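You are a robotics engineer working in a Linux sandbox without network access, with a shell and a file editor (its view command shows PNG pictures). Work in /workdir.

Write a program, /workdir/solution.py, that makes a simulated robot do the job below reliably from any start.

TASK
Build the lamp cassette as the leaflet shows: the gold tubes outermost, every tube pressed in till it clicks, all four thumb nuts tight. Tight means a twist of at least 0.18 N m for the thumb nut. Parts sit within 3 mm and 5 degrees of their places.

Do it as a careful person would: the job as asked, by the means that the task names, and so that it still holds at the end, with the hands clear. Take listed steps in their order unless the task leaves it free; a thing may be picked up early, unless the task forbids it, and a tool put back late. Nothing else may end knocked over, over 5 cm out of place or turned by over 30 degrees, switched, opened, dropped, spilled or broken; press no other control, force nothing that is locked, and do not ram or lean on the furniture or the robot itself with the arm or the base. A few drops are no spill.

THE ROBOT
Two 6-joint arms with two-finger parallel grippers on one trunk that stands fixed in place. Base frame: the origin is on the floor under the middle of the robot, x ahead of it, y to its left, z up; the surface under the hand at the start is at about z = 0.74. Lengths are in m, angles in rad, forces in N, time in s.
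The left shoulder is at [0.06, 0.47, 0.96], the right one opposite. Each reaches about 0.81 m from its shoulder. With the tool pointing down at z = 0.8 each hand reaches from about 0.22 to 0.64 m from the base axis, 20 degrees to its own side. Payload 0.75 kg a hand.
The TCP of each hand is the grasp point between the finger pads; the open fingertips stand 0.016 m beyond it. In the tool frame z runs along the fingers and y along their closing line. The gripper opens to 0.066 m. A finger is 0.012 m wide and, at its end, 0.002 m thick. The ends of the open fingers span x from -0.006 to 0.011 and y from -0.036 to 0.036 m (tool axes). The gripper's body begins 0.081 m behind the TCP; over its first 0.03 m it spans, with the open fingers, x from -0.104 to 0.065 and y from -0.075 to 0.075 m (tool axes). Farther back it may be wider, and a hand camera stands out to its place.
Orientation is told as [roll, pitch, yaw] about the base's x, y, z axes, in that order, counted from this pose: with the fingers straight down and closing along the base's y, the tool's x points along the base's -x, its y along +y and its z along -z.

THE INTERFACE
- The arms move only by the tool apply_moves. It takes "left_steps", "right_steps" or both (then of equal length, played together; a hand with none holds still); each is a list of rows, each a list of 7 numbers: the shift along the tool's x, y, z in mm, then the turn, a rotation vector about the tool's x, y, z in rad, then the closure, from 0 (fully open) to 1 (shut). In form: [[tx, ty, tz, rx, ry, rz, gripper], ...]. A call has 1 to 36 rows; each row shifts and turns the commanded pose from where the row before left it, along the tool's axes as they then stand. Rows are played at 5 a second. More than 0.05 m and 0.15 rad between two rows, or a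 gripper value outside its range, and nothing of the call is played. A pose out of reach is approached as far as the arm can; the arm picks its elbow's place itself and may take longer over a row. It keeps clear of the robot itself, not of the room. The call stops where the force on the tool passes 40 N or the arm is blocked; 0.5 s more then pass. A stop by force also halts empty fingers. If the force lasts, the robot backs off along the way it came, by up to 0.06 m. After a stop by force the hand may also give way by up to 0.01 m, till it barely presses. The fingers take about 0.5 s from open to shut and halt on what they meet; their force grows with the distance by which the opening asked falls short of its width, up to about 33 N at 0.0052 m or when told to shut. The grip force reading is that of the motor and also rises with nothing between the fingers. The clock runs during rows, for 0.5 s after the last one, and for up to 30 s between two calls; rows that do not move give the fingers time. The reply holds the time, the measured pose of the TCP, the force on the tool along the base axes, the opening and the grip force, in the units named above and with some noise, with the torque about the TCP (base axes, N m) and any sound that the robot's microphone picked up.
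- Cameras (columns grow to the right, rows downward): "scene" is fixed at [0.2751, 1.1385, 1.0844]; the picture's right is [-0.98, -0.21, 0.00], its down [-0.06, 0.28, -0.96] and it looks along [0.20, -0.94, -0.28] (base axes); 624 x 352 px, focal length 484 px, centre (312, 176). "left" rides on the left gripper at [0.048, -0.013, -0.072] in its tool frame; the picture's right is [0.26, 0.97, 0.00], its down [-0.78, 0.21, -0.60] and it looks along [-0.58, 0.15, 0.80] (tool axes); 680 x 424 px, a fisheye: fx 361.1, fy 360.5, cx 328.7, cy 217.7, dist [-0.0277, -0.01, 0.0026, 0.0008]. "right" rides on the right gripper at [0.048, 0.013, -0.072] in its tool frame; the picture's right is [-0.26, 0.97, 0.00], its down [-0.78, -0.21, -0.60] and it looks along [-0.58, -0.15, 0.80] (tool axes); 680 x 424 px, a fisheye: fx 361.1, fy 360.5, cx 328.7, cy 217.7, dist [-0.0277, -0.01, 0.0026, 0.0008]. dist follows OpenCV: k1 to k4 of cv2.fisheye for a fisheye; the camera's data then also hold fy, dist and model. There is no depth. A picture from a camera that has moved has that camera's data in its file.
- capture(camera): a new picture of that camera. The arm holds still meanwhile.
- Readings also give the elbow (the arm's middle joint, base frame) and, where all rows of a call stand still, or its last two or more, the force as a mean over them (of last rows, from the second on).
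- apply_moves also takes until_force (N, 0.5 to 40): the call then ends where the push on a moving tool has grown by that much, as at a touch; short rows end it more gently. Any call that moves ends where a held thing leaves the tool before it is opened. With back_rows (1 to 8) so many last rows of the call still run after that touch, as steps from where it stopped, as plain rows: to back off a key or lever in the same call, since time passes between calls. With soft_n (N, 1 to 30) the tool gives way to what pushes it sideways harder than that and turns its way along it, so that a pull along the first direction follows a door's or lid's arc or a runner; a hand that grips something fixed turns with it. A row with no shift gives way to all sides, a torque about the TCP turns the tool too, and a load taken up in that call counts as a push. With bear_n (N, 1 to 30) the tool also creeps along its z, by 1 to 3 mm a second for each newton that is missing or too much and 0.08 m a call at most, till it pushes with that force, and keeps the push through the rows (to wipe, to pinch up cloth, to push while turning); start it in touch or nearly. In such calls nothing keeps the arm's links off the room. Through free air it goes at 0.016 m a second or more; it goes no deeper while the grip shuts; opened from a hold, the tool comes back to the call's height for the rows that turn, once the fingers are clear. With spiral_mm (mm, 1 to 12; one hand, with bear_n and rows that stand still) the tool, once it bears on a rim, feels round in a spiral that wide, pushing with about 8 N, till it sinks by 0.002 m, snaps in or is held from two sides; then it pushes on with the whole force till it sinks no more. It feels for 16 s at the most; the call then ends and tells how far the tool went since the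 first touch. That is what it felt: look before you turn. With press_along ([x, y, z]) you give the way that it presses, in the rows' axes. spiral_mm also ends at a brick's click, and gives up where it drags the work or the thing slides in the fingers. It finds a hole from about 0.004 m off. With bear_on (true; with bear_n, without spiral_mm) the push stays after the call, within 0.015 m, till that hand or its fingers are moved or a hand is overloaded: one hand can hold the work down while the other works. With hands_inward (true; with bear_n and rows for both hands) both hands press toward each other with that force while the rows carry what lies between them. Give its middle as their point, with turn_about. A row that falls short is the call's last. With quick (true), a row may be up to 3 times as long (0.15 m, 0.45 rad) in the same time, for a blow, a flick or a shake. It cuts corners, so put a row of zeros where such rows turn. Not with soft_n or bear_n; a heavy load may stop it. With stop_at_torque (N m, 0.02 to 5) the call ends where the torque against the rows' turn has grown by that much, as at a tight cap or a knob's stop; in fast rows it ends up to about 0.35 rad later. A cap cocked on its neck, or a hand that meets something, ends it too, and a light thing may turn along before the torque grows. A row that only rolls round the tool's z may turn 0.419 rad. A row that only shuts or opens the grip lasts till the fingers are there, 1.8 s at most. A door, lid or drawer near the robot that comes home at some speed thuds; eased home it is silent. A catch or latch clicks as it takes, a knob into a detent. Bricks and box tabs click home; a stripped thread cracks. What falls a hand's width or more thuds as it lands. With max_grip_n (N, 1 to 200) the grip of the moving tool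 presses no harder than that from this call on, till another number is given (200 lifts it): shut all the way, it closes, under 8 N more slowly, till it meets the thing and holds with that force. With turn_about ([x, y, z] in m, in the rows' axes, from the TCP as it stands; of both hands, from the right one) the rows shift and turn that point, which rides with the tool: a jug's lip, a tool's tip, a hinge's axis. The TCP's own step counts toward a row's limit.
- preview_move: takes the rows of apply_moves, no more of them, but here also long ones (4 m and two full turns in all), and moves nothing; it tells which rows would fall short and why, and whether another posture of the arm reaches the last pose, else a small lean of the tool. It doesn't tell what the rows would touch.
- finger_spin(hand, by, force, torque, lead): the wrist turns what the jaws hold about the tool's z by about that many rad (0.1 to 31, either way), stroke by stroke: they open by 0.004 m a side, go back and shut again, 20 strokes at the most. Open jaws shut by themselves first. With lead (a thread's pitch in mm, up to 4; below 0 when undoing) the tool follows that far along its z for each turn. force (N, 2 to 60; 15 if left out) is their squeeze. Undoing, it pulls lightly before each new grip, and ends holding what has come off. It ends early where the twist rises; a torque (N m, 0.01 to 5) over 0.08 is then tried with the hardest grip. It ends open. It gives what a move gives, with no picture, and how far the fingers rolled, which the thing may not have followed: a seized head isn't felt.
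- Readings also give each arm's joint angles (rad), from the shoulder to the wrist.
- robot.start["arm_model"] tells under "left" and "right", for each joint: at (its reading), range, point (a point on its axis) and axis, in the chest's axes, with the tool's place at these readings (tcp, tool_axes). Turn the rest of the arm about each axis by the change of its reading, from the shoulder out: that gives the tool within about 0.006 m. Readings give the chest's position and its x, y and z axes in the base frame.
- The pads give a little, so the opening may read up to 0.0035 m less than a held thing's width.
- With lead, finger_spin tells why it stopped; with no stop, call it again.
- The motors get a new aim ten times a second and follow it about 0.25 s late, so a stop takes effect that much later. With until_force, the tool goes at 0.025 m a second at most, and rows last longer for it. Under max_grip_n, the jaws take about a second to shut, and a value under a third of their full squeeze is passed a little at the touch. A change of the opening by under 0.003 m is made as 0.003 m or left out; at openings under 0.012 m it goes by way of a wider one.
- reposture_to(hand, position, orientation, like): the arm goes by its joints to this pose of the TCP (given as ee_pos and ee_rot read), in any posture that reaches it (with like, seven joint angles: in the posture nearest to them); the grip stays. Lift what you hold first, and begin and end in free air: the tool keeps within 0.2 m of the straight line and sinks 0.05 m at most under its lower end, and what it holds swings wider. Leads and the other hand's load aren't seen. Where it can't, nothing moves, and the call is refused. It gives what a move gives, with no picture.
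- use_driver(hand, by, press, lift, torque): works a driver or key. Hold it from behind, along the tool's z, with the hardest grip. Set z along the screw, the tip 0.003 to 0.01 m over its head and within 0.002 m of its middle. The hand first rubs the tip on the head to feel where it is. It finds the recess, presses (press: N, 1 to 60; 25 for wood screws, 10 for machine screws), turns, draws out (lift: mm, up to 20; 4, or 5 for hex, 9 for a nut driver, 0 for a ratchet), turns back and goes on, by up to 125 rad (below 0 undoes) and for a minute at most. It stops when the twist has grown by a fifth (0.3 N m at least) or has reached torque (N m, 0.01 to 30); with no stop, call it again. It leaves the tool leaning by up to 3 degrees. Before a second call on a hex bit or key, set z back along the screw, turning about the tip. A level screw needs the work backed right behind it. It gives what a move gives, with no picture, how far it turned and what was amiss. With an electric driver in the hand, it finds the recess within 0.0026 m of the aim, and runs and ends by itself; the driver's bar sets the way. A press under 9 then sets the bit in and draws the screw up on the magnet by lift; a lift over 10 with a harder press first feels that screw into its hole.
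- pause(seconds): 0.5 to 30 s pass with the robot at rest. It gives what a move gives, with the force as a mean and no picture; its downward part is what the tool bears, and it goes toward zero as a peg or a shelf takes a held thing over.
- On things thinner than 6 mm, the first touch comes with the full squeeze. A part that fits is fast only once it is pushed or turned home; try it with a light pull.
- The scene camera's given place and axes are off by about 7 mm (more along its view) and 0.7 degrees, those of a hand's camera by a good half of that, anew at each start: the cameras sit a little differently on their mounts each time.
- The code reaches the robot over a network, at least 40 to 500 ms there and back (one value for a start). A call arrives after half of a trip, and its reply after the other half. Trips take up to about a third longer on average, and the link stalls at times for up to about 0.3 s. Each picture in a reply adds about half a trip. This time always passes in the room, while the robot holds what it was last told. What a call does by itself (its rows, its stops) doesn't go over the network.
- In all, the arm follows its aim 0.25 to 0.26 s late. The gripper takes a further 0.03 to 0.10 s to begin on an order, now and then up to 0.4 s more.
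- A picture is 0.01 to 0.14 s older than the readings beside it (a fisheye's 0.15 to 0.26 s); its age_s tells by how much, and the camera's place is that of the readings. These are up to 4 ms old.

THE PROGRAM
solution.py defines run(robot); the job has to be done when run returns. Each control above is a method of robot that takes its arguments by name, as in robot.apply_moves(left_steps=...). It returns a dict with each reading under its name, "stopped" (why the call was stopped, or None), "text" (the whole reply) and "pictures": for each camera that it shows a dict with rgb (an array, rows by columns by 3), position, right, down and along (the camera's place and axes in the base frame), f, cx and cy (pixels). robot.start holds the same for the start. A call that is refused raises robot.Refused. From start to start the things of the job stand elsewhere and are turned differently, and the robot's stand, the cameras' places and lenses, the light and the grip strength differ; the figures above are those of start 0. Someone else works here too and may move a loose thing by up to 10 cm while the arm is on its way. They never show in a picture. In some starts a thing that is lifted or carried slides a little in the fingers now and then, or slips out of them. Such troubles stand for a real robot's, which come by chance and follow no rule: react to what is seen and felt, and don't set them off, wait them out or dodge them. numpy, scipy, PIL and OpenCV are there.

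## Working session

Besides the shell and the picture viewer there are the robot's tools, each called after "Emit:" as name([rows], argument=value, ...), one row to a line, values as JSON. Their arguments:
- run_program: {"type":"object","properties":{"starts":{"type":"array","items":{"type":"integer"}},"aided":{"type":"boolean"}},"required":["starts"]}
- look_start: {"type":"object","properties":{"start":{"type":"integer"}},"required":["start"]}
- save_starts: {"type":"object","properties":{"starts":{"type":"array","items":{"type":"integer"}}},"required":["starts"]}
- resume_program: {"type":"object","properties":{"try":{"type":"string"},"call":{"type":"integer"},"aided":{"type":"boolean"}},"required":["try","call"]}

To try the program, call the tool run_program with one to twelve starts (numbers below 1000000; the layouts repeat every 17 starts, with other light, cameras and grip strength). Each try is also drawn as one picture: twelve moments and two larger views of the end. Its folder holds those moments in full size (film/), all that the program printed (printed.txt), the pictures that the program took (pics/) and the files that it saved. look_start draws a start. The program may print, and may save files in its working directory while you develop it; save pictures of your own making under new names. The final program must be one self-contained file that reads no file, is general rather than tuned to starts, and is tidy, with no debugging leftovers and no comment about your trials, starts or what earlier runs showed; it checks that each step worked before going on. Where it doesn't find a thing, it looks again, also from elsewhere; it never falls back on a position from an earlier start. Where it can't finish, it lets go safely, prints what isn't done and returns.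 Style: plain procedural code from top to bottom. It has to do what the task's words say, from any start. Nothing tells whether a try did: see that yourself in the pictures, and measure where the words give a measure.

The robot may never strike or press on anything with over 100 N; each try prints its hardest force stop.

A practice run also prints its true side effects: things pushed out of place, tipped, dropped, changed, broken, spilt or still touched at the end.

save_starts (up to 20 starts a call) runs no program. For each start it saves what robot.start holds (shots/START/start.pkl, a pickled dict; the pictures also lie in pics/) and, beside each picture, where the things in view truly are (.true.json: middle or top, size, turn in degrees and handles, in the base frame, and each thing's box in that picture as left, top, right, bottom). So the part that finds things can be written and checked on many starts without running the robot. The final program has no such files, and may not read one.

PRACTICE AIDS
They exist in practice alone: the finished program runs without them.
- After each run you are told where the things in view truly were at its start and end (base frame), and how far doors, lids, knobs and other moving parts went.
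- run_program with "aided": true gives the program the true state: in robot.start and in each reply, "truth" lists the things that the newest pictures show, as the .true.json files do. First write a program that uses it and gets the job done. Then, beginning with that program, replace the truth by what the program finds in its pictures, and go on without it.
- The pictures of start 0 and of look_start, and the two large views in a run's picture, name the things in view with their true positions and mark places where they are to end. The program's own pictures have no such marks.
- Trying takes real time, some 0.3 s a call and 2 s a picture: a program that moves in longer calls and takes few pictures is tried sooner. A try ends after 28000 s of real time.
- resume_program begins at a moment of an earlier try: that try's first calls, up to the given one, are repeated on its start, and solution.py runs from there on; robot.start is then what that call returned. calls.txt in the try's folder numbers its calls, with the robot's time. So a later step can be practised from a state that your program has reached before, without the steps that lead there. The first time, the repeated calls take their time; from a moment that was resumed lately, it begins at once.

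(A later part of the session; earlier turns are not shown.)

```bash
cd /workdir && ls && wc -l src/*.py && cat src/a_base.py src/b_shapes.py
```

```text
__pycache__
build.sh
d
dev
lay.py
pics
runs
shots
solution.py
src
start0
v
x
   68 src/a_base.py
  129 src/b_shapes.py
  215 src/c_state.py
  215 src/d_vision.py
  189 src/e_search.py
  214 src/f_motion.py
   90 src/g_survey.py
  141 src/h_plan.py
  268 src/i_handle.py
   25 src/y_parts.py
  137 src/z_job.py
 1691 total
"""Builds the lamp cassette: six tubes, the wire guard, two end covers and four thumb nuts.

The parts are known as small solid models. Their edges are fitted to the hand cameras' pictures, and one
Kalman filter keeps the poses of the parts together with the errors of both arms and their cameras.
"""
import cv2
import numpy as np
from scipy.spatial.transform import Rotation

MM = 0.001
DEG = np.pi / 180
TABLE = 0.74
HANDS = ("left", "right")
DOWN = np.diag([-1.0, 1.0, -1.0])


# ---------------------------------------------------------------- geometry

def first(entry):
    return entry[0]


def turn(vector):
    return cv2.Rodrigues(np.asarray(vector, float))[0]


def turn_of(matrix):
    return Rotation.from_matrix(matrix[:3, :3]).as_rotvec()


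def rot_y(angle):
    return turn([0, angle, 0])


def rot_z(angle):
    return turn([0, 0, angle])


def frame(place=(0, 0, 0), axes=None):
    pose = np.eye(4)
    pose[:3, 3] = place
    if axes is not None:
        pose[:3, :3] = axes
    return pose


def inverse(pose):
    return frame(-pose[:3, :3].T @ pose[:3, 3], pose[:3, :3].T)


def carry(pose, points):
    return np.asarray(points, float) @ pose[:3, :3].T + pose[:3, 3]


def unit(vectors):
    return vectors / (np.linalg.norm(vectors, axis=-1, keepdims=True) + 1e-12)


def heading(pose):
    return np.arctan2(pose[1, 0], pose[0, 0])


def twists(pose):
    """World twists (velocity at the origin, spin) of small shifts and turns along a pose's own axes."""
    axes = pose[:3, :3]
    return np.block([[axes, np.cross(pose[:3, 3], axes.T).T], [np.zeros((3, 3)), axes]])


# ---------------------------------------------------------------- models of the parts (mm)

COLOURS = dict(table=(86, 108, 123), grey=(84, 85, 87), rail=(140, 134, 122), mirror=(175, 173, 170),
               brass=(122, 92, 40), steel=(186, 187, 189), stud=(135, 132, 130), wood=(110, 84, 54), white=(208, 202, 188),
               ruby=(138, 42, 37), gold=(130, 88, 16), tube=(135, 65, 27), yellow=(185, 140, 27), black=(48, 48, 48),
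               hole=(68, 66, 60), bore=(50, 32, 12), finger=(28, 28, 28))
METALS = ("brass", "steel", "stud", "gold", "tube")
PITCH = 34.0
TUBE_IN_CRADLE = 20.7
TUBE_IN_CLIPS = 28.2
GUARD_SEAT = 38.9
COVER_SEAT = 46.1
PLATE = 1.5
STUD_X, STUD_Y, STUD_HEIGHT = 110.0, 80.0, 17.4
HOLE_X = 12.1
FINGERTIP = 15.0


def solid(bottom, top, colour, smooth=False):
    """A convex body between two polygons; the edges along a smooth one show only as its outline."""
    bottom, top = np.array(bottom, float) * MM, np.array(top, float) * MM
    corners = np.vstack([bottom, top])
    centre = corners.mean(0)
    count = len(bottom)
    end = np.cross(bottom[1] - bottom[0], bottom[2] - bottom[1])
    normals = unit(np.vstack([np.cross(np.roll(bottom, -1, 0) - bottom, top - bottom), end, end]))
    anchors = np.vstack([bottom, bottom[0], top[0]])
    normals *= np.sign(((anchors - centre) * normals).sum(1))[:, None]
    edges = []
    for i in range(count):
        j = (i + 1) % count
        edges += [(bottom[i], bottom[j], normals[i], normals[count], False),
                  (top[i], top[j], normals[i], normals[count + 1], False),
                  (bottom[i], top[i], normals[i - 1], normals[i], smooth)]
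    return dict(normals=normals, levels=(anchors * normals).sum(1), edges=edges, colour=colour, centre=centre,
                corners=corners, radius=np.linalg.norm(corners - centre, axis=1).max())


def rectangle(x0, x1, y0, y1, z):
    return [(x0, y0, z), (x1, y0, z), (x1, y1, z), (x0, y1, z)]


def box(x0, x1, y0, y1, z0, z1, colour):
    return solid(rectangle(x0, x1, y0, y1, z0), rectangle(x0, x1, y0, y1, z1), colour)


def rod(start, end, radius, colour, sides=16):
    across = np.linalg.svd([np.subtract(end, start)])[2][1:]
    angles = np.arange(sides) * 2 * np.pi / sides
    ring = np.c_[np.cos(angles), np.sin(angles)] @ across * radius * (1 + 3.3 / sides ** 2)
    return solid(ring + start, ring + end, colour, smooth=True)


def shape(solids):
    """Solids with points along their edges: place, way, the two faces, smooth, solid's number, length."""
    rows = []
    for number, body in enumerate(solids):
        for start, end, face_a, face_b, smooth in body["edges"]:
            length = np.linalg.norm(end - start)
            count = int(np.ceil(length / (1.5 * MM)))
            rest = np.r_[(end - start) / length, face_a, face_b, smooth, number, length / count]
            rows.append(np.c_[start + np.outer((np.arange(count) + 0.5) / count, end - start), np.tile(rest, (count, 1))])
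    rows = np.vstack(rows)
    return dict(solids=solids, point=rows[:, :3], way=rows[:, 3:6], faces=(rows[:, 6:9], rows[:, 9:12]),
                smooth=rows[:, 12] > 0, number=rows[:, 13].astype(int), length=rows[:, 14],
                lot=np.arange(len(rows)) * 0.618034 % 1, centres=np.array([b["centre"] for b in solids]),
                radii=np.array([b["radius"] for b in solids]), low=rows[:, :3].min(0), high=rows[:, :3].max(0))


def housing_shape():
    solids = [box(-97, 97, -109, 109, 0, 7, "mirror")]
    for a in (-1, 1):
        solids += [box(a * 97, a * 125, -117.2, 117.2, 0, COVER_SEAT, "grey"),
                   box(-97, 97, a * 109, a * 117.2, 0, GUARD_SEAT, "grey"),
                   box(-68, 68, a * 114, a * 117.2, GUARD_SEAT, 47.2, "grey"),
                   box(a * 74, a * 97, -109, 109, 7, 19.8, "rail")]
        for b in (-1, 1):
            solids.append(box(a * 79.5, a * 97, b * 109, b * 117.2, GUARD_SEAT, 44.3, "grey"))
            for y in (np.arange(6) - 2.5) * PITCH:
                solids.append(box(a * 78.9, a * 91.4, y + b * 8.8, y + b * 11.4, 19.8, 31, "brass"))
    return shape(solids)


def studs_shape():
    """The two studs of one end, in the frame of the cover that goes onto them."""
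    return shape([rod((HOLE_X, a * STUD_Y, 0), (HOLE_X, a * STUD_Y, STUD_HEIGHT), 2.4, "stud") for a in (-1, 1)])


def cradle_shape():
    solids = [box(-96.5, 96.5, -104, 104, 0, 8, "wood")]
    for a in (-1, 1):
        for y in (np.arange(7) - 3) * PITCH:
            solids.append(box(a * 75, a * 92.2, max(y - 8.9, -104), min(y + 8.9, 104), 8, 19.2, "wood"))
    return shape(solids)


def tube_shape(colour):
    caps = [rod((a * 73, 0, 0), (a * 95, 0, 0), 7.9, "white") for a in (-1, 1)]
    return shape([rod((-73, 0, 0), (73, 0, 0), 5.7, colour)] + caps)


def guard_shape():
    solids = [box(-68.4, 68.4, -5.7, 5.7, 2.5, 3, "steel"), box(-19.3, 19.3, -5.5, 5.5, 3, 25, "black")]
    for a in (-1, 1):
        solids += [box(a * 68.4, a * 78.1, -112, 112, 2.5, 3, "steel"),
                   box(-68.4, 68.4, a * 104.3, a * 112, 2.5, 3, "steel")]
    for x in (np.arange(7) - 3) * 17.0:
        solids.append(rod((x, -104.3, 2), (x, 104.3, 2), 1.0, "steel", 8))
    return shape(solids)


def cover_shape():
    holes = [rod((HOLE_X, a * STUD_Y, PLATE - 0.1), (HOLE_X, a * STUD_Y, PLATE + 0.05), 2.9, "hole") for a in (-1, 1)]
    return shape([box(-27.1, 27.1, -111.7, 111.7, 0, PLATE, "yellow"), box(0, 16, -26, 26, PLATE, 20, "yellow")] + holes)


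def nut_shape():
    return shape([rod((0, 0, 7.5), (0, 0, 18), 12.6, "black", 24), rod((0, 0, 0), (0, 0, 7.5), 7, "brass"),
                  rod((0, 0, 17.9), (0, 0, 18.05), 4.5, "brass"), rod((0, 0, 17.9), (0, 0, 18.1), 3.1, "bore")])


def finger_shape(side):
    """A finger with its pad at y = 0: the tapering end, and a hull round the rest."""
    sections = [(-4.4, 5.6, 0, 1.1, FINGERTIP), (-14.1, 12.3, 2.8, 13.9, -15), (-23, 18.5, 5.3, 25.5, -42),
                (-30, 27, 6.2, 34, -52), (-30, 27, 8.8, 36, -80)]
    rings = [rectangle(x0, x1, side * y0, side * y1, z) for x0, x1, y0, y1, z in sections]
    return shape([solid(lower, upper, "finger") for lower, upper in zip(rings, rings[1:])])
```

```bash
cd /workdir && cat src/c_state.py src/d_vision.py
```

```text
# ---------------------------------------------------------------- the arms and the filter

ARMS = {}
THINGS = []
FILTER = {}
JOINTS = [0, 1, 3, 4, 5, 6]


def new_states(sigmas):
    """Adds unknowns to the filter and returns their indices."""
    count = len(FILTER["x"])
    FILTER["x"] = np.r_[FILTER["x"], np.zeros(len(sigmas))]
    FILTER["P"] = np.pad(FILTER["P"], (0, len(sigmas)))
    slot = np.arange(count, count + len(sigmas))
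    FILTER["P"][slot, slot] = np.square(sigmas)
    return slot


def set_up_arm(start, hand):
    model, picture = start["arm_model"][hand], start["pictures"][hand]
    points, axes = np.array(model["point"]), np.array(model["axis"])
    mirror = np.sign(axes[0][2])
    signs = np.array([mirror, 1, 1, mirror, 1, mirror])
    upper = points[3] - points[1]
    tool = read_pose(start, hand)
    arm = dict(name=hand, signs=signs, limits=np.sort(np.array(model["range"])[JOINTS] * signs[:, None], axis=1),
               shoulder=points[1] + start["chest position"], upper=np.linalg.norm(upper),
               fore=np.linalg.norm(points[5] - points[3]), hand=np.linalg.norm(model["tcp"] - points[5]),
               kink=np.arctan2(upper @ np.cross(axes[1], [0, 0, 1]), upper[2]) - model["at"][1],
               mount=inverse(tool) @ camera_frame(picture), width=start[hand + "_grip_width"], grip=0.0, load=None,
               offset=new_states(np.array([2.5, 2, 2, 3.5, 3.5, 3.5]) * DEG), drift=new_states(DRIFT),
               sag=new_states([0.02] * 3), stand=new_states([3 * MM, 3 * MM, 2 * MM]),
               seat=new_states([2.5 * MM, 2.5 * MM, 3.5 * MM] + [0.4 * DEG] * 3), lens=new_states([5, 0.5, 4, 4, 0.008]))
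    arm["q"] = arm["seen from"] = joints_for(arm, tool)
    arm.update(lags=np.zeros((2, 6)), arrival=np.zeros(6))
    arm["aim"] = arm["q"]
    arm["fingers"] = [dict(name="finger", shape=finger_shape(side), side=side, parent=arm) for side in (-1, 1)]
    ARMS[hand] = arm


DRIFT = np.array([0.1, 0.1, 0.15, 0.25, 0.25, 0.25]) * DEG


def read_pose(reply, hand):
    return frame(reply[hand + "_ee_pos"], Rotation.from_euler("xyz", reply[hand + "_ee_rot"]).as_matrix() @ DOWN)


def camera_frame(picture):
    axes = np.array([picture["right"], picture["down"], picture["along"]]).T
    return frame(picture["position"], Rotation.from_matrix(axes).as_matrix())


def linkage(arm, q):
    """The tool's pose for these joint angles, with a point on each joint's axis and that axis."""
    waist = rot_z(q[0])
    fore = waist @ rot_y(q[1] + q[2])
    rolled = fore @ rot_z(q[3])
    axes = rolled @ rot_y(q[4]) @ rot_z(q[5])
    elbow = arm["shoulder"] + arm["upper"] * (waist @ rot_y(q[1] + arm["kink"]))[:, 2]
    wrist = elbow + arm["fore"] * fore[:, 2]
    return (frame(wrist + arm["hand"] * axes[:, 2], axes),
            np.array([arm["shoulder"], arm["shoulder"], elbow, wrist, wrist, wrist]),
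            np.array([waist[:, 2], waist[:, 1], waist[:, 1], fore[:, 2], rolled[:, 1], axes[:, 2]]))


def wrist_of(arm, tool):
    return tool[:3, 3] - arm["hand"] * tool[:3, 2] - arm["shoulder"]


def joints_for(arm, tool):
    wrist, a, b = wrist_of(arm, tool), arm["upper"], arm["fore"]
    span = min(np.linalg.norm(wrist), a + b - 1e-9)
    waist, slope = np.arctan2(wrist[1], wrist[0]), np.arctan2(np.hypot(*wrist[:2]), wrist[2])
    above = np.arccos((a * a + span * span - b * b) / (2 * a * span))
    below = np.arccos((b * b + span * span - a * a) / (2 * b * span))
    rest = (rot_z(waist) @ rot_y(slope + below)).T @ tool[:3, :3]
    return np.array([waist, slope - above - arm["kink"], above + below + arm["kink"], np.arctan2(rest[1, 2], rest[0, 2]),
                     np.arccos(np.clip(rest[2, 2], -1, 1)), np.arctan2(rest[2, 1], -rest[2, 0])])


def joint_errors(arm, q):
    """How the true joint angles differ from their readings: a matrix over the filter's state."""
    tool, points, axes = linkage(arm, q)
    errors = np.zeros((6, len(FILTER["x"])))
    errors[range(6), arm["offset"]] = errors[range(6), arm["drift"]] = 1
    errors[[1, 2, 4], arm["sag"]] = np.cross(axes, tool[:3, 3] - points)[[1, 2, 4], 2]
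    return errors


def fade_drift(arm):
    """The passing part of the arm's error is forgotten as the joints leave the posture of the last picture."""
    travel = np.abs(arm["q"] - arm["seen from"])
    keep = np.exp(-(travel + 0.3 * travel.max()) / 0.5)
    slot, P = arm["drift"], FILTER["P"]
    FILTER["x"][slot] *= keep
    P[slot] *= keep[:, None]
    P[:, slot] *= keep
    P[slot, slot] += DRIFT ** 2 * (1 - keep ** 2) + np.minimum(travel, 0.0006) ** 2
    arm["seen from"] = arm["q"]
    doubt(arm, 0.2 * min(travel.max(), 1))


def doubt(arm, degrees):
    FILTER["P"][arm["offset"], arm["offset"]] += (degrees * DEG) ** 2


def nudged(pose, slopes, slot):
    change = FILTER["x"][slot]
    pose = pose @ frame(change[:3], turn(change[3:]))
    slopes[:, slot] += twists(pose)
    return pose, slopes


def pose_and_slopes(thing):
    """The true pose of a thing or of an arm's tool, and its twist for each unknown of the filter."""
    x = FILTER["x"]
    if thing is None:
        return np.eye(4), np.zeros((6, len(x)))
    if "shoulder" in thing:
        errors = joint_errors(thing, thing["q"])
        tool, points, axes = linkage(thing, thing["q"] + errors @ x)
        slopes = np.vstack([np.cross(points, axes).T, axes.T]) @ errors
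        slopes[range(3), thing["stand"]] = 1
        return frame(x[thing["stand"]]) @ tool, slopes
    pose, slopes = pose_and_slopes(thing["parent"])
    if "side" in thing:
        return pose @ frame([0, thing["side"] * thing["parent"]["width"] / 2, 0]), slopes
    return nudged(pose @ thing["base"], slopes, thing["slot"])


def pose_of(thing):
    return pose_and_slopes(thing)[0]


def camera_and_slopes(arm):
    pose, slopes = pose_and_slopes(arm)
    return nudged(pose @ arm["mount"], slopes, arm["seat"])


def new_thing(name, model, level=0.0, period=np.pi):
    """A part; level is the height in mm of what shows of it from above, period the turn after which it looks the same."""
    thing = dict(name=name, shape=model, level=level * MM, period=period, parent=None, base=None, home=False,
                 slot=new_states([0.0] * 6))
    THINGS.append(thing)
    return thing


def named(*names):
    return [thing for thing in THINGS if thing["name"] in names]


def family(thing):
    return [thing] + [part for child in THINGS if child["parent"] is thing for part in family(child)]


def root_of(thing):
    return thing if thing["parent"] is None else root_of(thing["parent"])


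def the(name):
    return named(name)[0]


def seen_from(holder, thing):
    return inverse(pose_of(holder)) @ pose_of(thing)


def put(thing, parent, base, shift=(0, 0, 0), tilt=(0, 0, 0)):
    """Tells the filter anew where a thing is on its parent, and by how many mm and degrees that may be off."""
    slot = thing["slot"]
    thing.update(parent=parent, base=base)
    FILTER["x"][slot] = FILTER["P"][slot] = FILTER["P"][:, slot] = 0
    loosen(thing, shift, tilt)


def loosen(thing, shift, tilt, about=None):
    """A thing may have moved by so many mm and degrees, along its own axes or those of a given pose."""
    effect = np.diag(np.r_[np.multiply(shift, MM), np.multiply(tilt, DEG)])
    if about is not None:
        effect = np.linalg.solve(twists(pose_of(thing)), twists(about) @ effect)
    FILTER["P"][np.ix_(thing["slot"], thing["slot"])] += effect @ effect.T


def constrain(slopes, gaps, sigmas):
    """A Kalman update: quantities with these slopes are larger by the gaps than the filter has them."""
    P = FILTER["P"]
    gain = np.linalg.solve(slopes @ P @ slopes.T + np.diag(np.square(sigmas)), slopes @ P).T
    FILTER["x"] = FILTER["x"] + gain @ gaps
    P = P - gain @ slopes @ P
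    FILTER["P"] = (P + P.T) / 2


def point_slopes(slopes, point):
    return slopes[:3] + np.cross(slopes[3:].T, point).T


def forget(thing):
    thing["last seen"] = pose_of(thing)[:3, 3]
    put(thing, None, None)


def remember():
    return FILTER["x"].copy(), FILTER["P"].copy(), [(thing["parent"], thing["base"]) for thing in THINGS]


def recall(memory):
    FILTER.update(x=memory[0].copy(), P=memory[1].copy())
    for thing, (parent, base) in zip(THINGS, memory[2]):
        thing.update(parent=parent, base=base)


def is_known(thing):
    return thing is None or "slot" not in thing or (thing["base"] is not None and is_known(thing["parent"]))


# ---------------------------------------------------------------- pictures

TONES = np.array([[0.2, 0.2, 0.2], [0.7, -0.7, 0], [0.4, 0.4, -0.8]], np.float32)
RANDOM = np.random.default_rng(0)


def tones(rgb):
    """Log brightness and two log colour ratios: steps in these don't depend on exposure or colour cast."""
    return np.log(np.asarray(rgb, np.float32) + 10) @ TONES.T


def make_view(arm, picture):
    arm["q"] = joints_for(arm, camera_frame(picture) @ inverse(arm["mount"]))
    fade_drift(arm)
    rgb = cv2.GaussianBlur(picture["rgb"].astype(np.float32), (0, 0), 0.8)
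    return dict(arm=arm, q=arm["q"], rgb=rgb, size=np.array(rgb.shape[1::-1]), dist=np.array(picture["dist"]),
                focal=np.array([picture["f"], picture["fy"]]), centre=np.array([picture["cx"], picture["cy"]]))


def lens_of(view):
    zoom, stretch, dx, dy, bend = FILTER["x"][view["arm"]["lens"]]
    return view["focal"] + [zoom, zoom + stretch], view["centre"] + [dx, dy], view["dist"] + [bend, 0, 0, 0]


def bulge(angle, k):
    square = angle * angle
    return 1 + square * (k[0] + square * (k[1] + square * (k[2] + square * k[3])))


def pixels_of(view, points):
    """Pixels of points that are given in the camera's frame."""
    focal, centre, k = lens_of(view)
    off_axis = np.hypot(points[..., 0], points[..., 1]) + 1e-12
    angle = np.minimum(np.arctan2(off_axis, points[..., 2]), 1.5)
    return points[..., :2] * (angle * bulge(angle, k) / off_axis)[..., None] * focal + centre


def rays_of(view, pixels):
    focal, centre, k = lens_of(view)
    flat = (pixels - centre) / focal
    angle = radius = np.linalg.norm(flat, axis=-1)
    for _ in range(4):
        angle = radius / bulge(angle, k)
    return np.concatenate([unit(flat) * np.sin(angle)[..., None], np.cos(angle)[..., None]], -1)


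def in_picture(view, pixels, margin=3):
    inside = ((pixels > margin) & (pixels < view["size"] - 1 - margin)).all(-1)
    return inside & (np.linalg.norm(pixels - view["centre"], axis=-1) < 355)


def sample(image, pixels):
    pixels = pixels.astype(np.float32)
    return cv2.remap(image, pixels[..., 0], pixels[..., 1], cv2.INTER_LINEAR, borderMode=cv2.BORDER_REPLICATE)


def cast(eye, rays, things):
    """For each ray what it meets first: distance, expected colour and the solid's id (0 for the table)."""
    depth = np.where(rays[:, 2] < -1e-3, (TABLE - eye[2]) / np.minimum(rays[:, 2], -1e-3), 9.0) + 0.2 * MM
    colour = np.tile(np.float32(COLOURS["table"]), (len(rays), 1))
    owner = np.zeros(len(rays), np.int64)
    for thing in things:
        pose, model = pose_of(thing), thing["shape"]
        origin, ways = carry(inverse(pose), eye), rays @ pose[:3, :3]
        offsets = model["centres"] - origin
        room = (offsets ** 2).sum(1) - model["radii"] ** 2
        near = offsets @ ways.T > np.where(room > 0, np.sqrt(np.abs(room)), -9)[:, None]
        for body, chosen in zip(model["solids"], near):
            chosen = np.flatnonzero(chosen)
            if len(chosen) == 0:
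                continue
            slope = body["normals"] @ ways[chosen].T + 1e-12
            reach = (body["levels"] - body["normals"] @ origin)[:, None] / slope
            entry = np.where(slope < 0, reach, -9)
            front = entry.max(0)
            hit = (front < np.where(slope > 0, reach, 9).min(0)) & (front > 0) & (front < depth[chosen])
            upward = (body["normals"] @ pose[2, :3])[entry[:, hit].argmax(0)]
            chosen = chosen[hit]
            depth[chosen], owner[chosen] = front[hit], id(thing)
            paint = np.array(COLOURS[body["colour"]])
            shade = 1 if body["colour"] in METALS else 0.7 * np.sqrt(paint / paint.max())
            colour[chosen] = paint * shade ** (1 - np.abs(upward))[:, None]
    return depth, colour, owner


def scenery(view):
    return [thing for thing in THINGS if is_known(thing)] + view["arm"]["fingers"]


def expected_edges(view, things, spacing):
    """Points on the things' visible edges: pixel, normal, colour step across, and slopes of the pixel along
    the normal for a twist of the things and for the lens."""
    camera = camera_and_slopes(view["arm"])[0]
    eye, to_camera = camera[:3, 3], inverse(camera)
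    found = []
    for thing in things:
        pose, model = pose_of(thing), thing["shape"]
        sight = carry(inverse(pose), eye) - model["point"]
        front = [(sight * face).sum(1) > 0 for face in model["faces"]]
        seen = np.linalg.norm(np.cross(sight, model["way"]), axis=1) / (sight ** 2).sum(1) * view["focal"][0]
        keep = np.where(model["smooth"], front[0] ^ front[1], front[0] | front[1])
        keep &= (model["lot"] < seen * model["length"] / spacing) & (seen * np.linalg.norm(sight, axis=1) > 100)
        if "side" in thing:
            keep &= model["point"][:, 2] > -12 * MM
        found.append(np.c_[carry(pose, model["point"][keep]), model["way"][keep] @ pose[:3, :3].T])
    points, ways = np.hsplit(np.vstack(found), 2)
    pixels = pixels_of(view, carry(to_camera, points))
    keep = in_picture(view, pixels)
    points, ways, pixels = points[keep], ways[keep], pixels[keep]
    normals = unit(pixels_of(view, carry(to_camera, points + 1e-5 * ways)) - pixels)[:, ::-1] * [-1, 1]
    sides = np.stack([pixels + 0.9 * normals, pixels - 0.9 * normals])
    depth, colour, owner = cast(eye, rays_of(view, sides).reshape(-1, 3) @ camera[:3, :3].T, scenery(view))
    distance = np.linalg.norm(points - eye, axis=1)
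    behind = depth.reshape(2, -1) / distance - 1
    own = np.isin(owner, [id(thing) for thing in things]).reshape(2, -1)
    step = np.subtract(*tones(colour).reshape(2, -1, 3))
    keep = (own & (np.abs(behind) < 0.02)).any(0) & (behind > -0.03).all(0) & (np.linalg.norm(step, axis=1) > 0.06)
    if "side" not in things[0]:
        keep &= ~sample(finger_mask(view), pixels[None])[0].astype(bool) if len(pixels) else keep
    points, pixels, normals, step = points[keep], pixels[keep], normals[keep], step[keep]
    slope = np.stack([((pixels_of(view, carry(to_camera, points + 1e-6 * axis)) - pixels) * normals).sum(1) / 1e-6
                      for axis in np.eye(3)], 1)
    flat = (pixels - view["centre"]) / view["focal"]
    outward = (flat * normals).sum(1)
    lens = np.c_[outward, flat[:, 1] * normals[:, 1], normals, outward * (flat ** 2).sum(1) * view["focal"][0]]
    return pixels, normals, step, np.c_[slope, np.cross(points, slope), lens]


def finger_mask(view):
    """Where the hand's own fingers cover the picture, with a margin."""
    if "fingers" not in view:
        to_camera = inverse(camera_and_slopes(view["arm"])[0])
        mask = np.zeros(view["size"][::-1], np.uint8)
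        for finger in view["arm"]["fingers"]:
            model = finger["shape"]
            pixels = pixels_of(view, carry(to_camera @ pose_of(finger), model["point"])).astype(np.int32)
            for number in range(len(model["solids"])):
                cv2.fillConvexPoly(mask, cv2.convexHull(pixels[model["number"] == number]), 1)
        view["fingers"] = cv2.dilate(mask, np.ones((9, 9), np.uint8))
    return view["fingers"]


def edge_candidates(view, pixels, normals, step, reach):
    """The places along each normal where the picture has such a colour step, and how well (0 to 1)."""
    along = np.arange(-reach - 2, reach + 2.1)
    line = pixels[:, None] + along[None, :, None] * normals[:, None]
    across = normals[:, None, ::-1] * [-1.5, 1.5]
    profile = (sample(view["rgb"], line) + sample(view["rgb"], line + across) + sample(view["rgb"], line - across)) / 3
    level = cv2.GaussianBlur(profile, (13, 1), 4, borderType=cv2.BORDER_REPLICATE)[:, 1:-1] + 10
    change = ((profile[:, 2:] - profile[:, :-2]) / level) @ TONES.T
    size = np.linalg.norm(step, axis=1, keepdims=True)
    match = (change * (step / size)[:, None]).sum(2)
    astray = np.linalg.norm((change - match[..., None] * (step / size)[:, None]) * [0.4, 1, 1], axis=2)
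    before, middle, after = match[:, :-2], match[:, 1:-1], match[:, 2:]
    score = np.clip((middle - 0.6 * astray[:, 1:-1] - 0.015) / np.minimum(0.25 * size, 0.15), 0, 1)
    score *= (middle >= before) & (middle > after)
    place = along[2:-2] + np.clip(0.5 * (after - before) / np.maximum(2 * middle - before - after, 1e-6), -0.5, 0.5)
    best = np.argsort(-score - 0.1 * score * middle, axis=1)[:, :2 + int(reach) // 6]
    return np.take_along_axis(place, best, 1).astype(np.float32), np.take_along_axis(score, best, 1).astype(np.float32)


def agreement(place, score, shifts, sigma):
    return score * np.exp(-0.5 * ((place - shifts[..., None]) / sigma) ** 2)


def best_guess(place, score, worth, slopes, spread, sigma):
    """Searches the likely changes of pose and lens for the one under which most edges agree."""
    values, vectors = np.linalg.eigh(spread)
    root = vectors * np.sqrt(np.maximum(values, 0))
    effect = (slopes @ root).astype(np.float32)
    best = np.zeros((1, len(root)))
    for scale in (1.0, 1.0, 0.6, 0.4, 0.25, 0.15):
        tries = np.vstack([best, best[RANDOM.integers(len(best), size=250)] + scale * RANDOM.normal(size=(250, len(root)))])
        merit = agreement(place, score, tries.astype(np.float32) @ effect.T, max(1.5, 0.4 * scale * sigma)).max(2) @ worth
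        best = tries[np.argsort(0.001 * (tries ** 2).sum(1) - merit / worth.sum())[:5]]
    return root @ best[0]


def fit(view, things, spacing=4):
    """Moves the filter so that the things, as one body, meet their edges in the picture.
    Returns the share of the expected edges that were found, or None where too little is in view."""
    arm, start, P = view["arm"], FILTER["x"].copy(), FILTER["P"]
    for stage in range(5):
        pixels, normals, step, slopes = expected_edges(view, things, spacing)
        if len(pixels) < 20:
            FILTER["x"] = start
            return None
        link = np.vstack([pose_and_slopes(things[0])[1] - camera_and_slopes(arm)[1], np.eye(len(start))[arm["lens"]]])
        spread = link @ P @ link.T
        worth = np.minimum(np.linalg.norm(step, axis=1) / 0.4, 1)
        if stage == 0:
            sigma = float(np.clip(np.sqrt(((slopes @ spread) * slopes).sum(1).mean()), 1.5, 18))
        place, score = edge_candidates(view, pixels, normals, step, np.ceil(2.5 * sigma + 1))
        change, done = np.zeros(11), link @ (FILTER["x"] - start)
        if stage == 0 and sigma > 2.5:
            few = slice(None, None, 1 + len(place) // 300)
            change = best_guess(place[few], score[few], worth[few], slopes[few], spread, sigma)
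        for width in np.geomspace(max(0.35 * sigma, 1.2), max(0.15 * sigma, 0.8), 6):
            votes = agreement(place, score, slopes @ change, width)
            chosen = np.take_along_axis(place, votes.argmax(1)[:, None], 1)[:, 0]
            weight = worth * votes.max(1) / (votes.max(1) + 0.2)
            weight /= (3 + weight.sum() / 60) * max(width, 0.8) ** 2 * 0.6
            firmness = slopes.T @ (weight[:, None] * slopes)
            gain = np.linalg.inv(np.eye(11) + firmness @ spread)
            pull = gain @ (slopes.T @ (weight * chosen) + firmness @ done)
            change = spread @ pull - done
        FILTER["x"] = start + P @ link.T @ pull
        if sigma <= 2 and stage > 0 and np.abs(slopes @ change).max() < 1:
            break
        sigma = max(1.5, 0.4 * sigma)
    P = P - P @ link.T @ gain @ firmness @ link @ P
    FILTER["P"] = (P + P.T) / 2
    return float(np.minimum(2 * agreement(place, score, slopes @ change, 1.5).max(1), 1) @ worth / worth.sum())
```

```bash
cd /workdir && cat src/e_search.py src/f_motion.py
```

```text
# ---------------------------------------------------------------- finding the parts

BENCH = np.array([[0.1, -0.8], [0.8, 1.0]])
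MAP_CELL = 5 * MM
SURE = dict(housing=0.66, cradle=0.75, guard=0.88, cover=0.88, nut=0.85)
SIGHTING = np.array([7 * MM, 7 * MM, 4 * DEG])


def bench_grid(cell, level=0.0):
    x, y = np.meshgrid(*[np.arange(low, high, cell) for low, high in BENCH.T], indexing="ij")
    return np.stack([x, y, np.full_like(x, TABLE + level)], -1)


def likeness(shades, colour):
    """How well tones agree with one of the known colours, from 0 to 1."""
    wanted = tones(COLOURS[colour])
    chroma = 0.05 + 0.2 * np.linalg.norm(wanted[1:])
    spread = np.float32([0.3 if colour in METALS + ("mirror",) else 0.17, chroma, chroma])
    return np.exp(-0.5 * (((shades - wanted) / spread) ** 2).sum(-1))


def top_view(view, grid):
    """The picture's tones laid onto a level grid, balanced so that the table has its own; and the cells it shows."""
    pixels = pixels_of(view, carry(inverse(camera_and_slopes(view["arm"])[0]), grid))
    shown = in_picture(view, pixels) & (sample(finger_mask(view), pixels) == 0)
    shades = tones(sample(view["rgb"], pixels))
    for power in (0.3, 1, 1):
        weight = likeness(shades[shown], "table") ** power
        shades -= weight @ (shades[shown] - tones(COLOURS["table"])) / (weight.sum() + 1e-6)
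    return shades, shown


def bare_table(view):
    shades, shown = top_view(view, bench_grid(MAP_CELL))
    return shown & (likeness(shades, "table") > 0.3)


def portrait(thing, half, cell):
    """Where each colour shows when a thing and what it holds are seen from above, with a rim of table round them."""
    size, names = 2 * half + 1, list(COLOURS)
    canvas = np.full((4 * size, 4 * size), len(names), np.uint8)
    bodies = [(carry(place_on(thing, part), body["corners"]), body["colour"])
              for part in family(thing) for body in part["shape"]["solids"]]
    for corners, colour in sorted(bodies, key=lambda body: body[0][:, 2].max()):
        cv2.fillConvexPoly(canvas, cv2.convexHull(np.int32(corners[:, 1::-1] * 4 / cell + 2 * size)), names.index(colour))
    outside = canvas == len(names)
    distance = cv2.distanceTransform(outside.astype(np.uint8), cv2.DIST_L2, 3)
    canvas[(distance > 3) & (distance < 16)] = names.index("table")
    return {names[k]: cv2.resize(np.float32(canvas == k), (size, size), interpolation=cv2.INTER_AREA)
            for k in np.unique(canvas) if k < len(names)}


def place_on(thing, part):
    return np.eye(4) if part is thing else place_on(thing, part["parent"]) @ part["base"]


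def lying(thing, place, yaw):
    return frame([place[0], place[1], TABLE - thing["shape"]["low"][2]], rot_z(yaw))


def sightings(view, thing):
    """The poses on the table in which the thing is most like the picture, the best first."""
    radius = np.linalg.norm(thing["shape"]["high"][:2])
    cell = np.clip(radius / 33, 2 * MM, 5 * MM)
    half = int(radius / cell) + 4
    grid = bench_grid(cell, thing["level"])
    shades, shown = top_view(view, grid)
    left, top, width, height = cv2.boundingRect(shown.astype(np.uint8))
    if width == 0:
        return []
    window = np.s_[top:top + height, left:left + width]
    yaws = np.arange(0, np.pi if thing["period"] else 0.01, 5 * DEG)
    scores, total = np.zeros((len(yaws), height, width)), 0
    for colour, area in portrait(thing, half, cell).items():
        found = np.pad(likeness(shades[window], colour) * shown[window], half)
        weight = np.sqrt(area.sum())
        total += weight
        for score, yaw in zip(scores, yaws):
            turned = cv2.warpAffine(area, cv2.getRotationMatrix2D((half, half), yaw / DEG, 1), area.shape)
            score += weight * np.log(0.02 + cv2.matchTemplate(found, turned / turned.sum(), cv2.TM_CCORR))
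    scores, poses = np.exp(scores / total), []
    while len(poses) < 8 and scores.max() > 0.27:
        k, i, j = np.unravel_index(scores.argmax(), scores.shape)
        poses += [lying(thing, grid[window][i, j], yaws[k] + flip) for flip in np.arange(0, thing["period"] + 0.01, np.pi)[:-1]
                  ] or [lying(thing, grid[window][i, j], 0)]
        alike = np.cos(2 * (yaws - yaws[k])) > 0
        scores[alike, max(i - half // 2, 0):i + half // 2 + 1, max(j - half // 2, 0):j + half // 2 + 1] = 0
    return poses


def share_shown(view, thing, pose):
    points = carry(inverse(camera_and_slopes(view["arm"])[0]) @ pose, thing["shape"]["point"][::3])
    pixels = pixels_of(view, points)
    return (in_picture(view, pixels) & (sample(finger_mask(view), pixels[None])[0] == 0)).mean()


def adopt(view, thing, pose):
    """Takes a sighting in: as news about the arm where the filter's doubts explain it, else as a new place."""
    for anew in (not is_known(thing) or thing["parent"] is not None, True):
        if anew:
            put(thing, None, pose, (150, 150, 0.2), (0.05, 0.05, 40 if thing["period"] else 0))
        known, slopes = pose_and_slopes(thing)
        slopes = slopes - camera_and_slopes(view["arm"])[1]
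        slopes = np.vstack([point_slopes(slopes, known[:3, 3])[:2], slopes[5]])
        period = thing["period"] or 1e-9
        gaps = np.r_[(pose - known)[:2, 3], (heading(pose) - heading(known) + period / 2) % period - period / 2]
        spread = slopes @ FILTER["P"] @ slopes.T
        if spread[0, 0] + spread[1, 1] > (8 * MM) ** 2 and gaps @ np.linalg.solve(spread + np.diag(SIGHTING ** 2), gaps) < 12:
            return constrain(slopes, gaps, SIGHTING)
        pose = frame(pose[:3, 3], rot_z(heading(known) + gaps[2]))


def refit(view, things, least=0.5):
    """Fits things to a picture, and takes that back if too few of their edges are there."""
    memory = remember()
    if (fit(view, things) or 0) >= least:
        return True
    recall(memory)
    return False


def fit_fingers(view, tries=1):
    """Tells the camera's seat on the hand from the fingers' outline; their dark hollows are evened out first."""
    floor = np.percentile(view["rgb"][finger_mask(view) > 0], 75, axis=0).astype(np.float32)
    evened, memory, found = dict(view, rgb=np.maximum(view["rgb"], floor)), remember(), []
    for _ in range(tries):
        found.append((fit(evened, view["arm"]["fingers"]) or 0, remember()))
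        recall(memory)
    recall(max(found + [(0.6, memory)], key=first)[1])


def refit_or_moved(view, thing, shift, tilt, about=None):
    """Fits a thing where it should be; it is taken to have moved by about so much if that fits clearly better."""
    memory = remember()
    firm, kept = fit(view, [thing]) or 0, remember()
    recall(memory)
    loosen(thing, shift, tilt, about)
    moved = fit(view, [thing]) or 0
    if moved < max(firm + 0.04, 0.5):
        recall(kept if firm > 0.35 else memory)
    return max(firm, moved) > 0.5


def is_vacant(thing, pose):
    """No other thing is known to lie there."""
    for other in THINGS:
        if other is not thing and is_known(other) and other["parent"] is None:
            place = carry(inverse(pose_of(other)), pose[:3, 3])[:2]
            if other["name"] == thing["name"] and (np.abs(place) < other["shape"]["high"][:2] + 10 * MM).all():
                return False
    return True


def locate(view, thing):
    """Finds a thing with what it holds in a picture: where it was last seen, near there, or anywhere on the table."""
    memory, sure, found, poses = remember(), SURE.get(thing["name"], 0.8), [], []
    if is_known(thing):
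        found.append((fit(view, family(thing)) or 0, remember()))
        if found[0][0] > sure:
            return True
        recall(memory)
        if found[0][0]:
            poses = [pose_of(thing) @ frame([x, y, 0]) for x in (0, -0.016, 0.016) for y in (0, -0.016, 0.016)]
    poses += [pose for pose in sightings(view, thing) if share_shown(view, thing, pose) > 0.75 and is_vacant(thing, pose)]
    for pose in poses:
        doubt(view["arm"], 0.5)
        adopt(view, thing, pose)
        found.append(((fit(view, family(thing)) or 0) - 0.04, remember()))
        recall(memory)
    quality, best = max(found, key=first, default=(0, None))
    if quality > max(sure - 0.2, 0.55):
        recall(best)
        return True
    return False


def colour_of(view, tube):
    """The colour that shows where a tube's glass should be; gloss may make it paler."""
    pose, cell = pose_of(tube), 2 * MM
    shades, shown = top_view(view, bench_grid(cell, pose[2, 3] - TABLE))
    points = carry(pose, np.outer(np.linspace(-65, 65, 40), [MM, 0, 0]))[:, :2]
    cells = tuple(np.clip(np.int32((points - BENCH[0]) / cell + 0.5), 0, np.array(shown.shape) - 1).T)
    if shown[cells].sum() < 8:
        return None
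    hue = np.median(shades[cells][shown[cells]], axis=0)[1:]
    return min((np.linalg.norm(hue - depth * tones(COLOURS[name])[1:]), name)
               for name in ("ruby", "gold", "wood") for depth in (0.5, 0.75, 1))[1]


# ---------------------------------------------------------------- moving the arms

SESSION = {}
OPENING = 0.066
STIFFNESS = np.array([250.0, 240.0, 260.0, 80.0, 80.0, 80.0])
CRUISE = TABLE + 0.125


def reach_of(arm, q):
    return np.hypot(*wrist_of(arm, linkage(arm, q)[0])[:2])


def lags(arm, q):
    """By how much each joint's reading exceeds its aim while it is falling, and while it is rising."""
    return arm["lags"] + np.array([[2.8, 6 + 75 * reach_of(arm, q), 9, 3, 2.5, 2], [-2, 2, -7, -2, -4, -2]]) * 1e-3


def note(reply):
    SESSION["reply"] = reply
    SESSION["heard"] += reply["text"]
    for hand, arm in ARMS.items():
        arm.update(width=reply[hand + "_grip_width"], q=joints_for(arm, read_pose(reply, hand)))
    return reply


def rows_between(arm, start, end, pace):
    """Rows that take the commanded pose straight through joint space, at a share of the greatest speed."""
    count = max(1, int(np.abs(end - start).max() / 0.3))
    while True:
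        poses = [linkage(arm, q)[0] for q in np.linspace(start, end, count + 1)]
        steps = [inverse(a) @ b for a, b in zip(poses, poses[1:])]
        rows = np.array([np.r_[step[:3, 3] / MM, turn_of(step), arm["grip"]] for step in steps])
        excess = max(np.linalg.norm(rows[:, :3], axis=1).max() / 48 / pace, np.linalg.norm(rows[:, 3:6], axis=1).max() / 0.145)
        if excess <= 1:
            return rows.tolist()
        count = max(count + 1, int(count * excess))


def play(arm, aims, rest=0, pace=1.0, **options):
    """Commands the joint aims one after the other, then some rows that stand still. False if it was cut short."""
    rows = []
    for aim in aims:
        rows += rows_between(arm, arm["aim"], aim, pace)
        arm["aim"] = np.array(aim)
    rows += [[0.0] * 6 + [arm["grip"]]] * rest
    for start in range(0, len(rows), 36):
        reply = note(SESSION["robot"].apply_moves(**{arm["name"] + "_steps": rows[start:start + 36]}, **options))
        if reply["stopped"] or "out of reach" in reply["text"]:
            arm["aim"] = arm["q"]
            return False
    return True


def aims_along(arm, goals):
    """Aims that lead the joints through the goals: each stretch first takes up the play that friction leaves."""
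    aims, start, lag = [], arm["q"], arm["q"] - arm["aim"]
    for goal in goals:
        falling, rising = lags(arm, goal)
        way = np.sign(goal - start) * (np.abs(goal - start) > 0.0012)
        wanted = np.where(way > 0, rising, np.where(way < 0, falling, np.clip(lag, rising + 0.001, falling - 0.001)))
        if np.abs(wanted - lag).max() > 0.012 and np.abs(goal - start).max() > 0.008:
            aims.append(start - (0.8 * wanted + 0.2 * lag))
        start, lag = goal, wanted
        aims.append(goal - lag)
    return aims


def follow(arm, goals, pace=1.0, **options):
    """Takes the joints to these readings in turn."""
    return play(arm, aims_along(arm, goals), 1, pace, **options)


def readings_for(arm, tool):
    """The joint readings at which the tool truly stands in this pose, or as near as a slightly bent arm gets."""
    q = joints_for(arm, frame(-FILTER["x"][arm["stand"]]) @ tool)
    q -= joint_errors(arm, q) @ FILTER["x"]
    return q + max(arm["kink"] + 0.3 - q[2], 0) * np.array([0, -0.5, 1, 0, -0.5, 0])


def tool_at(place, yaw=0.0, lean=0.0):
    """The tool pointing down, turned by yaw, its fingers leaning away from its camera by lean."""
    return frame(place, rot_z(yaw) @ rot_y(-lean) @ DOWN)


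def raised(pose, height):
    return frame([0, 0, height]) @ pose


def line_to(arm, tool):
    """Joint readings along the straight way to a pose, in stretches that shorten towards the end."""
    start = pose_of(arm)
    shift, spin = tool[:3, 3] - start[:3, 3], turn_of(inverse(start) @ tool)
    length = np.linalg.norm(shift) + 0.1 * np.linalg.norm(spin)
    rests = np.r_[np.arange(12 * MM, length - 8 * MM, 25 * MM)[::-1], 0] / max(length, MM)
    return [readings_for(arm, frame(tool[:3, 3] - rest * shift, tool[:3, :3] @ turn(-rest * spin))) for rest in rests]


def glide(arm, tool, pace=0.4, **options):
    return follow(arm, line_to(arm, tool), pace, **options)


def run_up(arm, goal, height):
    """The joints' way down to the goal from straight above it. Each joint turns, and always the same way round."""
    tool, points, axes = linkage(arm, goal)
    speeds = np.cross(axes, tool[:3, 3] - points).T
    way = np.array([5, 0, 18, 0, 0, 10]) * 1e-3
    way[[1, 3, 4]] = np.linalg.solve(speeds[:, [1, 3, 4]], [0, 0, -height] - speeds @ way)
    return way


def swing(arm, aim):
    """Takes the joints' aims to these angles, more finely than rows can."""
    pose, like = linkage(arm, aim)[0], np.zeros(7)
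    like[JOINTS] = aim * arm["signs"]
    angles = Rotation.from_matrix(pose[:3, :3] @ DOWN).as_euler("xyz")
    try:
        reply = note(SESSION["robot"].reposture_to(hand=arm["name"], position=pose[:3, 3].tolist(),
                                                   orientation=angles.tolist(), like=like.tolist()))
    except SESSION["robot"].Refused:
        return play(arm, [aim], 1, 0.3)
    arm["aim"] = arm["q"] if reply["stopped"] else aim
    return not reply["stopped"]


def arrive(arm, tool, before=(), height=0.02):
    """Comes down to a pose by the joints, always with the same run-up, so that friction leaves each the same lag."""
    goal = readings_for(arm, tool)
    lag = arm["arrival"] + np.array([-2.6, 22 * reach_of(arm, goal) - 7, -5, 3, 6, -2.5]) * 1e-3
    if not (follow(arm, list(before) + [goal - run_up(arm, goal, height)]) and swing(arm, goal - lag)):
        return False
    if pose_of(arm)[2, 3] < tool[2, 3] + 3 * MM:
        arm["arrival"] = np.clip(arm["arrival"] + 0.6 * np.clip(arm["q"] - goal, -0.008, 0.008), -0.012, 0.012)
    return True


def miss(arm, tool):
    """How far the tool is from a pose: sideways, with some weight for height and turn."""
    here = pose_of(arm)
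    return np.linalg.norm(np.r_[(here - tool)[:3, 3] * [1, 1, 0.4], 0.04 * turn_of(inverse(tool) @ here)])


def settle(arm, tool, within=0.7 * MM):
    for _ in range(4):
        if miss(arm, tool) < within:
            break
        if not arrive(arm, tool):
            return False
    return miss(arm, tool) < within + 1.5 * MM


def way_across(arm, start, end):
    """Joint readings between two postures: the hand turns about the vertical, and draws in towards the robot for it."""
    (origin, near, _), (goal, far, _) = linkage(arm, start), linkage(arm, end)
    spin = (end - start) @ [1, 0, 0, 0, 0, -1]
    rest = turn_of((rot_z(spin) @ origin[:3, :3]).T @ goal[:3, :3])
    length = np.linalg.norm(far[3] - near[3]) + 0.2 * abs(spin)
    bow = np.clip(min(near[3, 0], far[3, 0]) - 0.32, 0, 0.2 * length)
    goals = []
    for share in np.linspace(0, 1, 2 + int(length / 0.08))[1:-1]:
        axes = rot_z(share * spin) @ origin[:3, :3] @ turn(share * rest)
        wrist = near[3] + share * (far[3] - near[3]) - [bow * np.sin(np.pi * share), 0, 0]
        goals.append(joints_for(arm, frame(wrist + arm["hand"] * axes[:, 2], axes)))
    return goals + [end]


def way_to(arm, tool):
    """Joint readings that lead up to a safe height and across to above a pose."""
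    here = pose_of(arm)
    goals = line_to(arm, raised(here, CRUISE - here[2, 3]))[1:] if here[2, 3] < CRUISE - 0.02 else []
    return goals + way_across(arm, ([arm["q"]] + goals)[-1], readings_for(arm, raised(tool, max(CRUISE - tool[2, 3], 0))))


def travel(arm, tool):
    return arrive(arm, tool, way_to(arm, raised(tool, 0.02)))


def sink(arm, depth, give=2.5 * MM):
    """Goes on straight down from an arrival in small steps, till the tool stays behind by as much as give."""
    command, top, done = linkage(arm, arm["aim"])[0], pose_of(arm)[2, 3], 0
    while done < depth + give:
        done += 1.5 * MM if done < 4 * MM else 2.5 * MM
        if not swing(arm, joints_for(arm, raised(command, -done))) or pose_of(arm)[2, 3] - (top - done) > give:
            break


def bearing_aim(arm, force):
    """The change of the aims that makes the tool push with this force."""
    tool, points, axes = linkage(arm, arm["q"])
    return np.cross(axes, tool[:3, 3] - points) @ force / STIFFNESS


def closure(width):
    return float(np.clip(1 - width / OPENING, 0, 1))


def set_opening(arm, width, **options):
    arm["grip"] = closure(width)
    return play(arm, [], 1, **options)


def roll(arm, angle, **options):
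    """Turns the last joint alone. False if it was cut short."""
    count = int(abs(angle) / 0.41) + 1
    rows = [[0, 0, 0, 0, 0, angle / count, arm["grip"]]] * count
    reply = note(SESSION["robot"].apply_moves(**{arm["name"] + "_steps": rows}, **options))
    arm["aim"] = arm["q"] if reply["stopped"] else arm["aim"] + [0, 0, 0, 0, 0, angle]
    return not reply["stopped"]


def look(arm):
    note(SESSION["robot"].pause(seconds=0.5))
    return make_view(arm, SESSION["robot"].capture(camera=arm["name"])["pictures"][arm["name"]])
```

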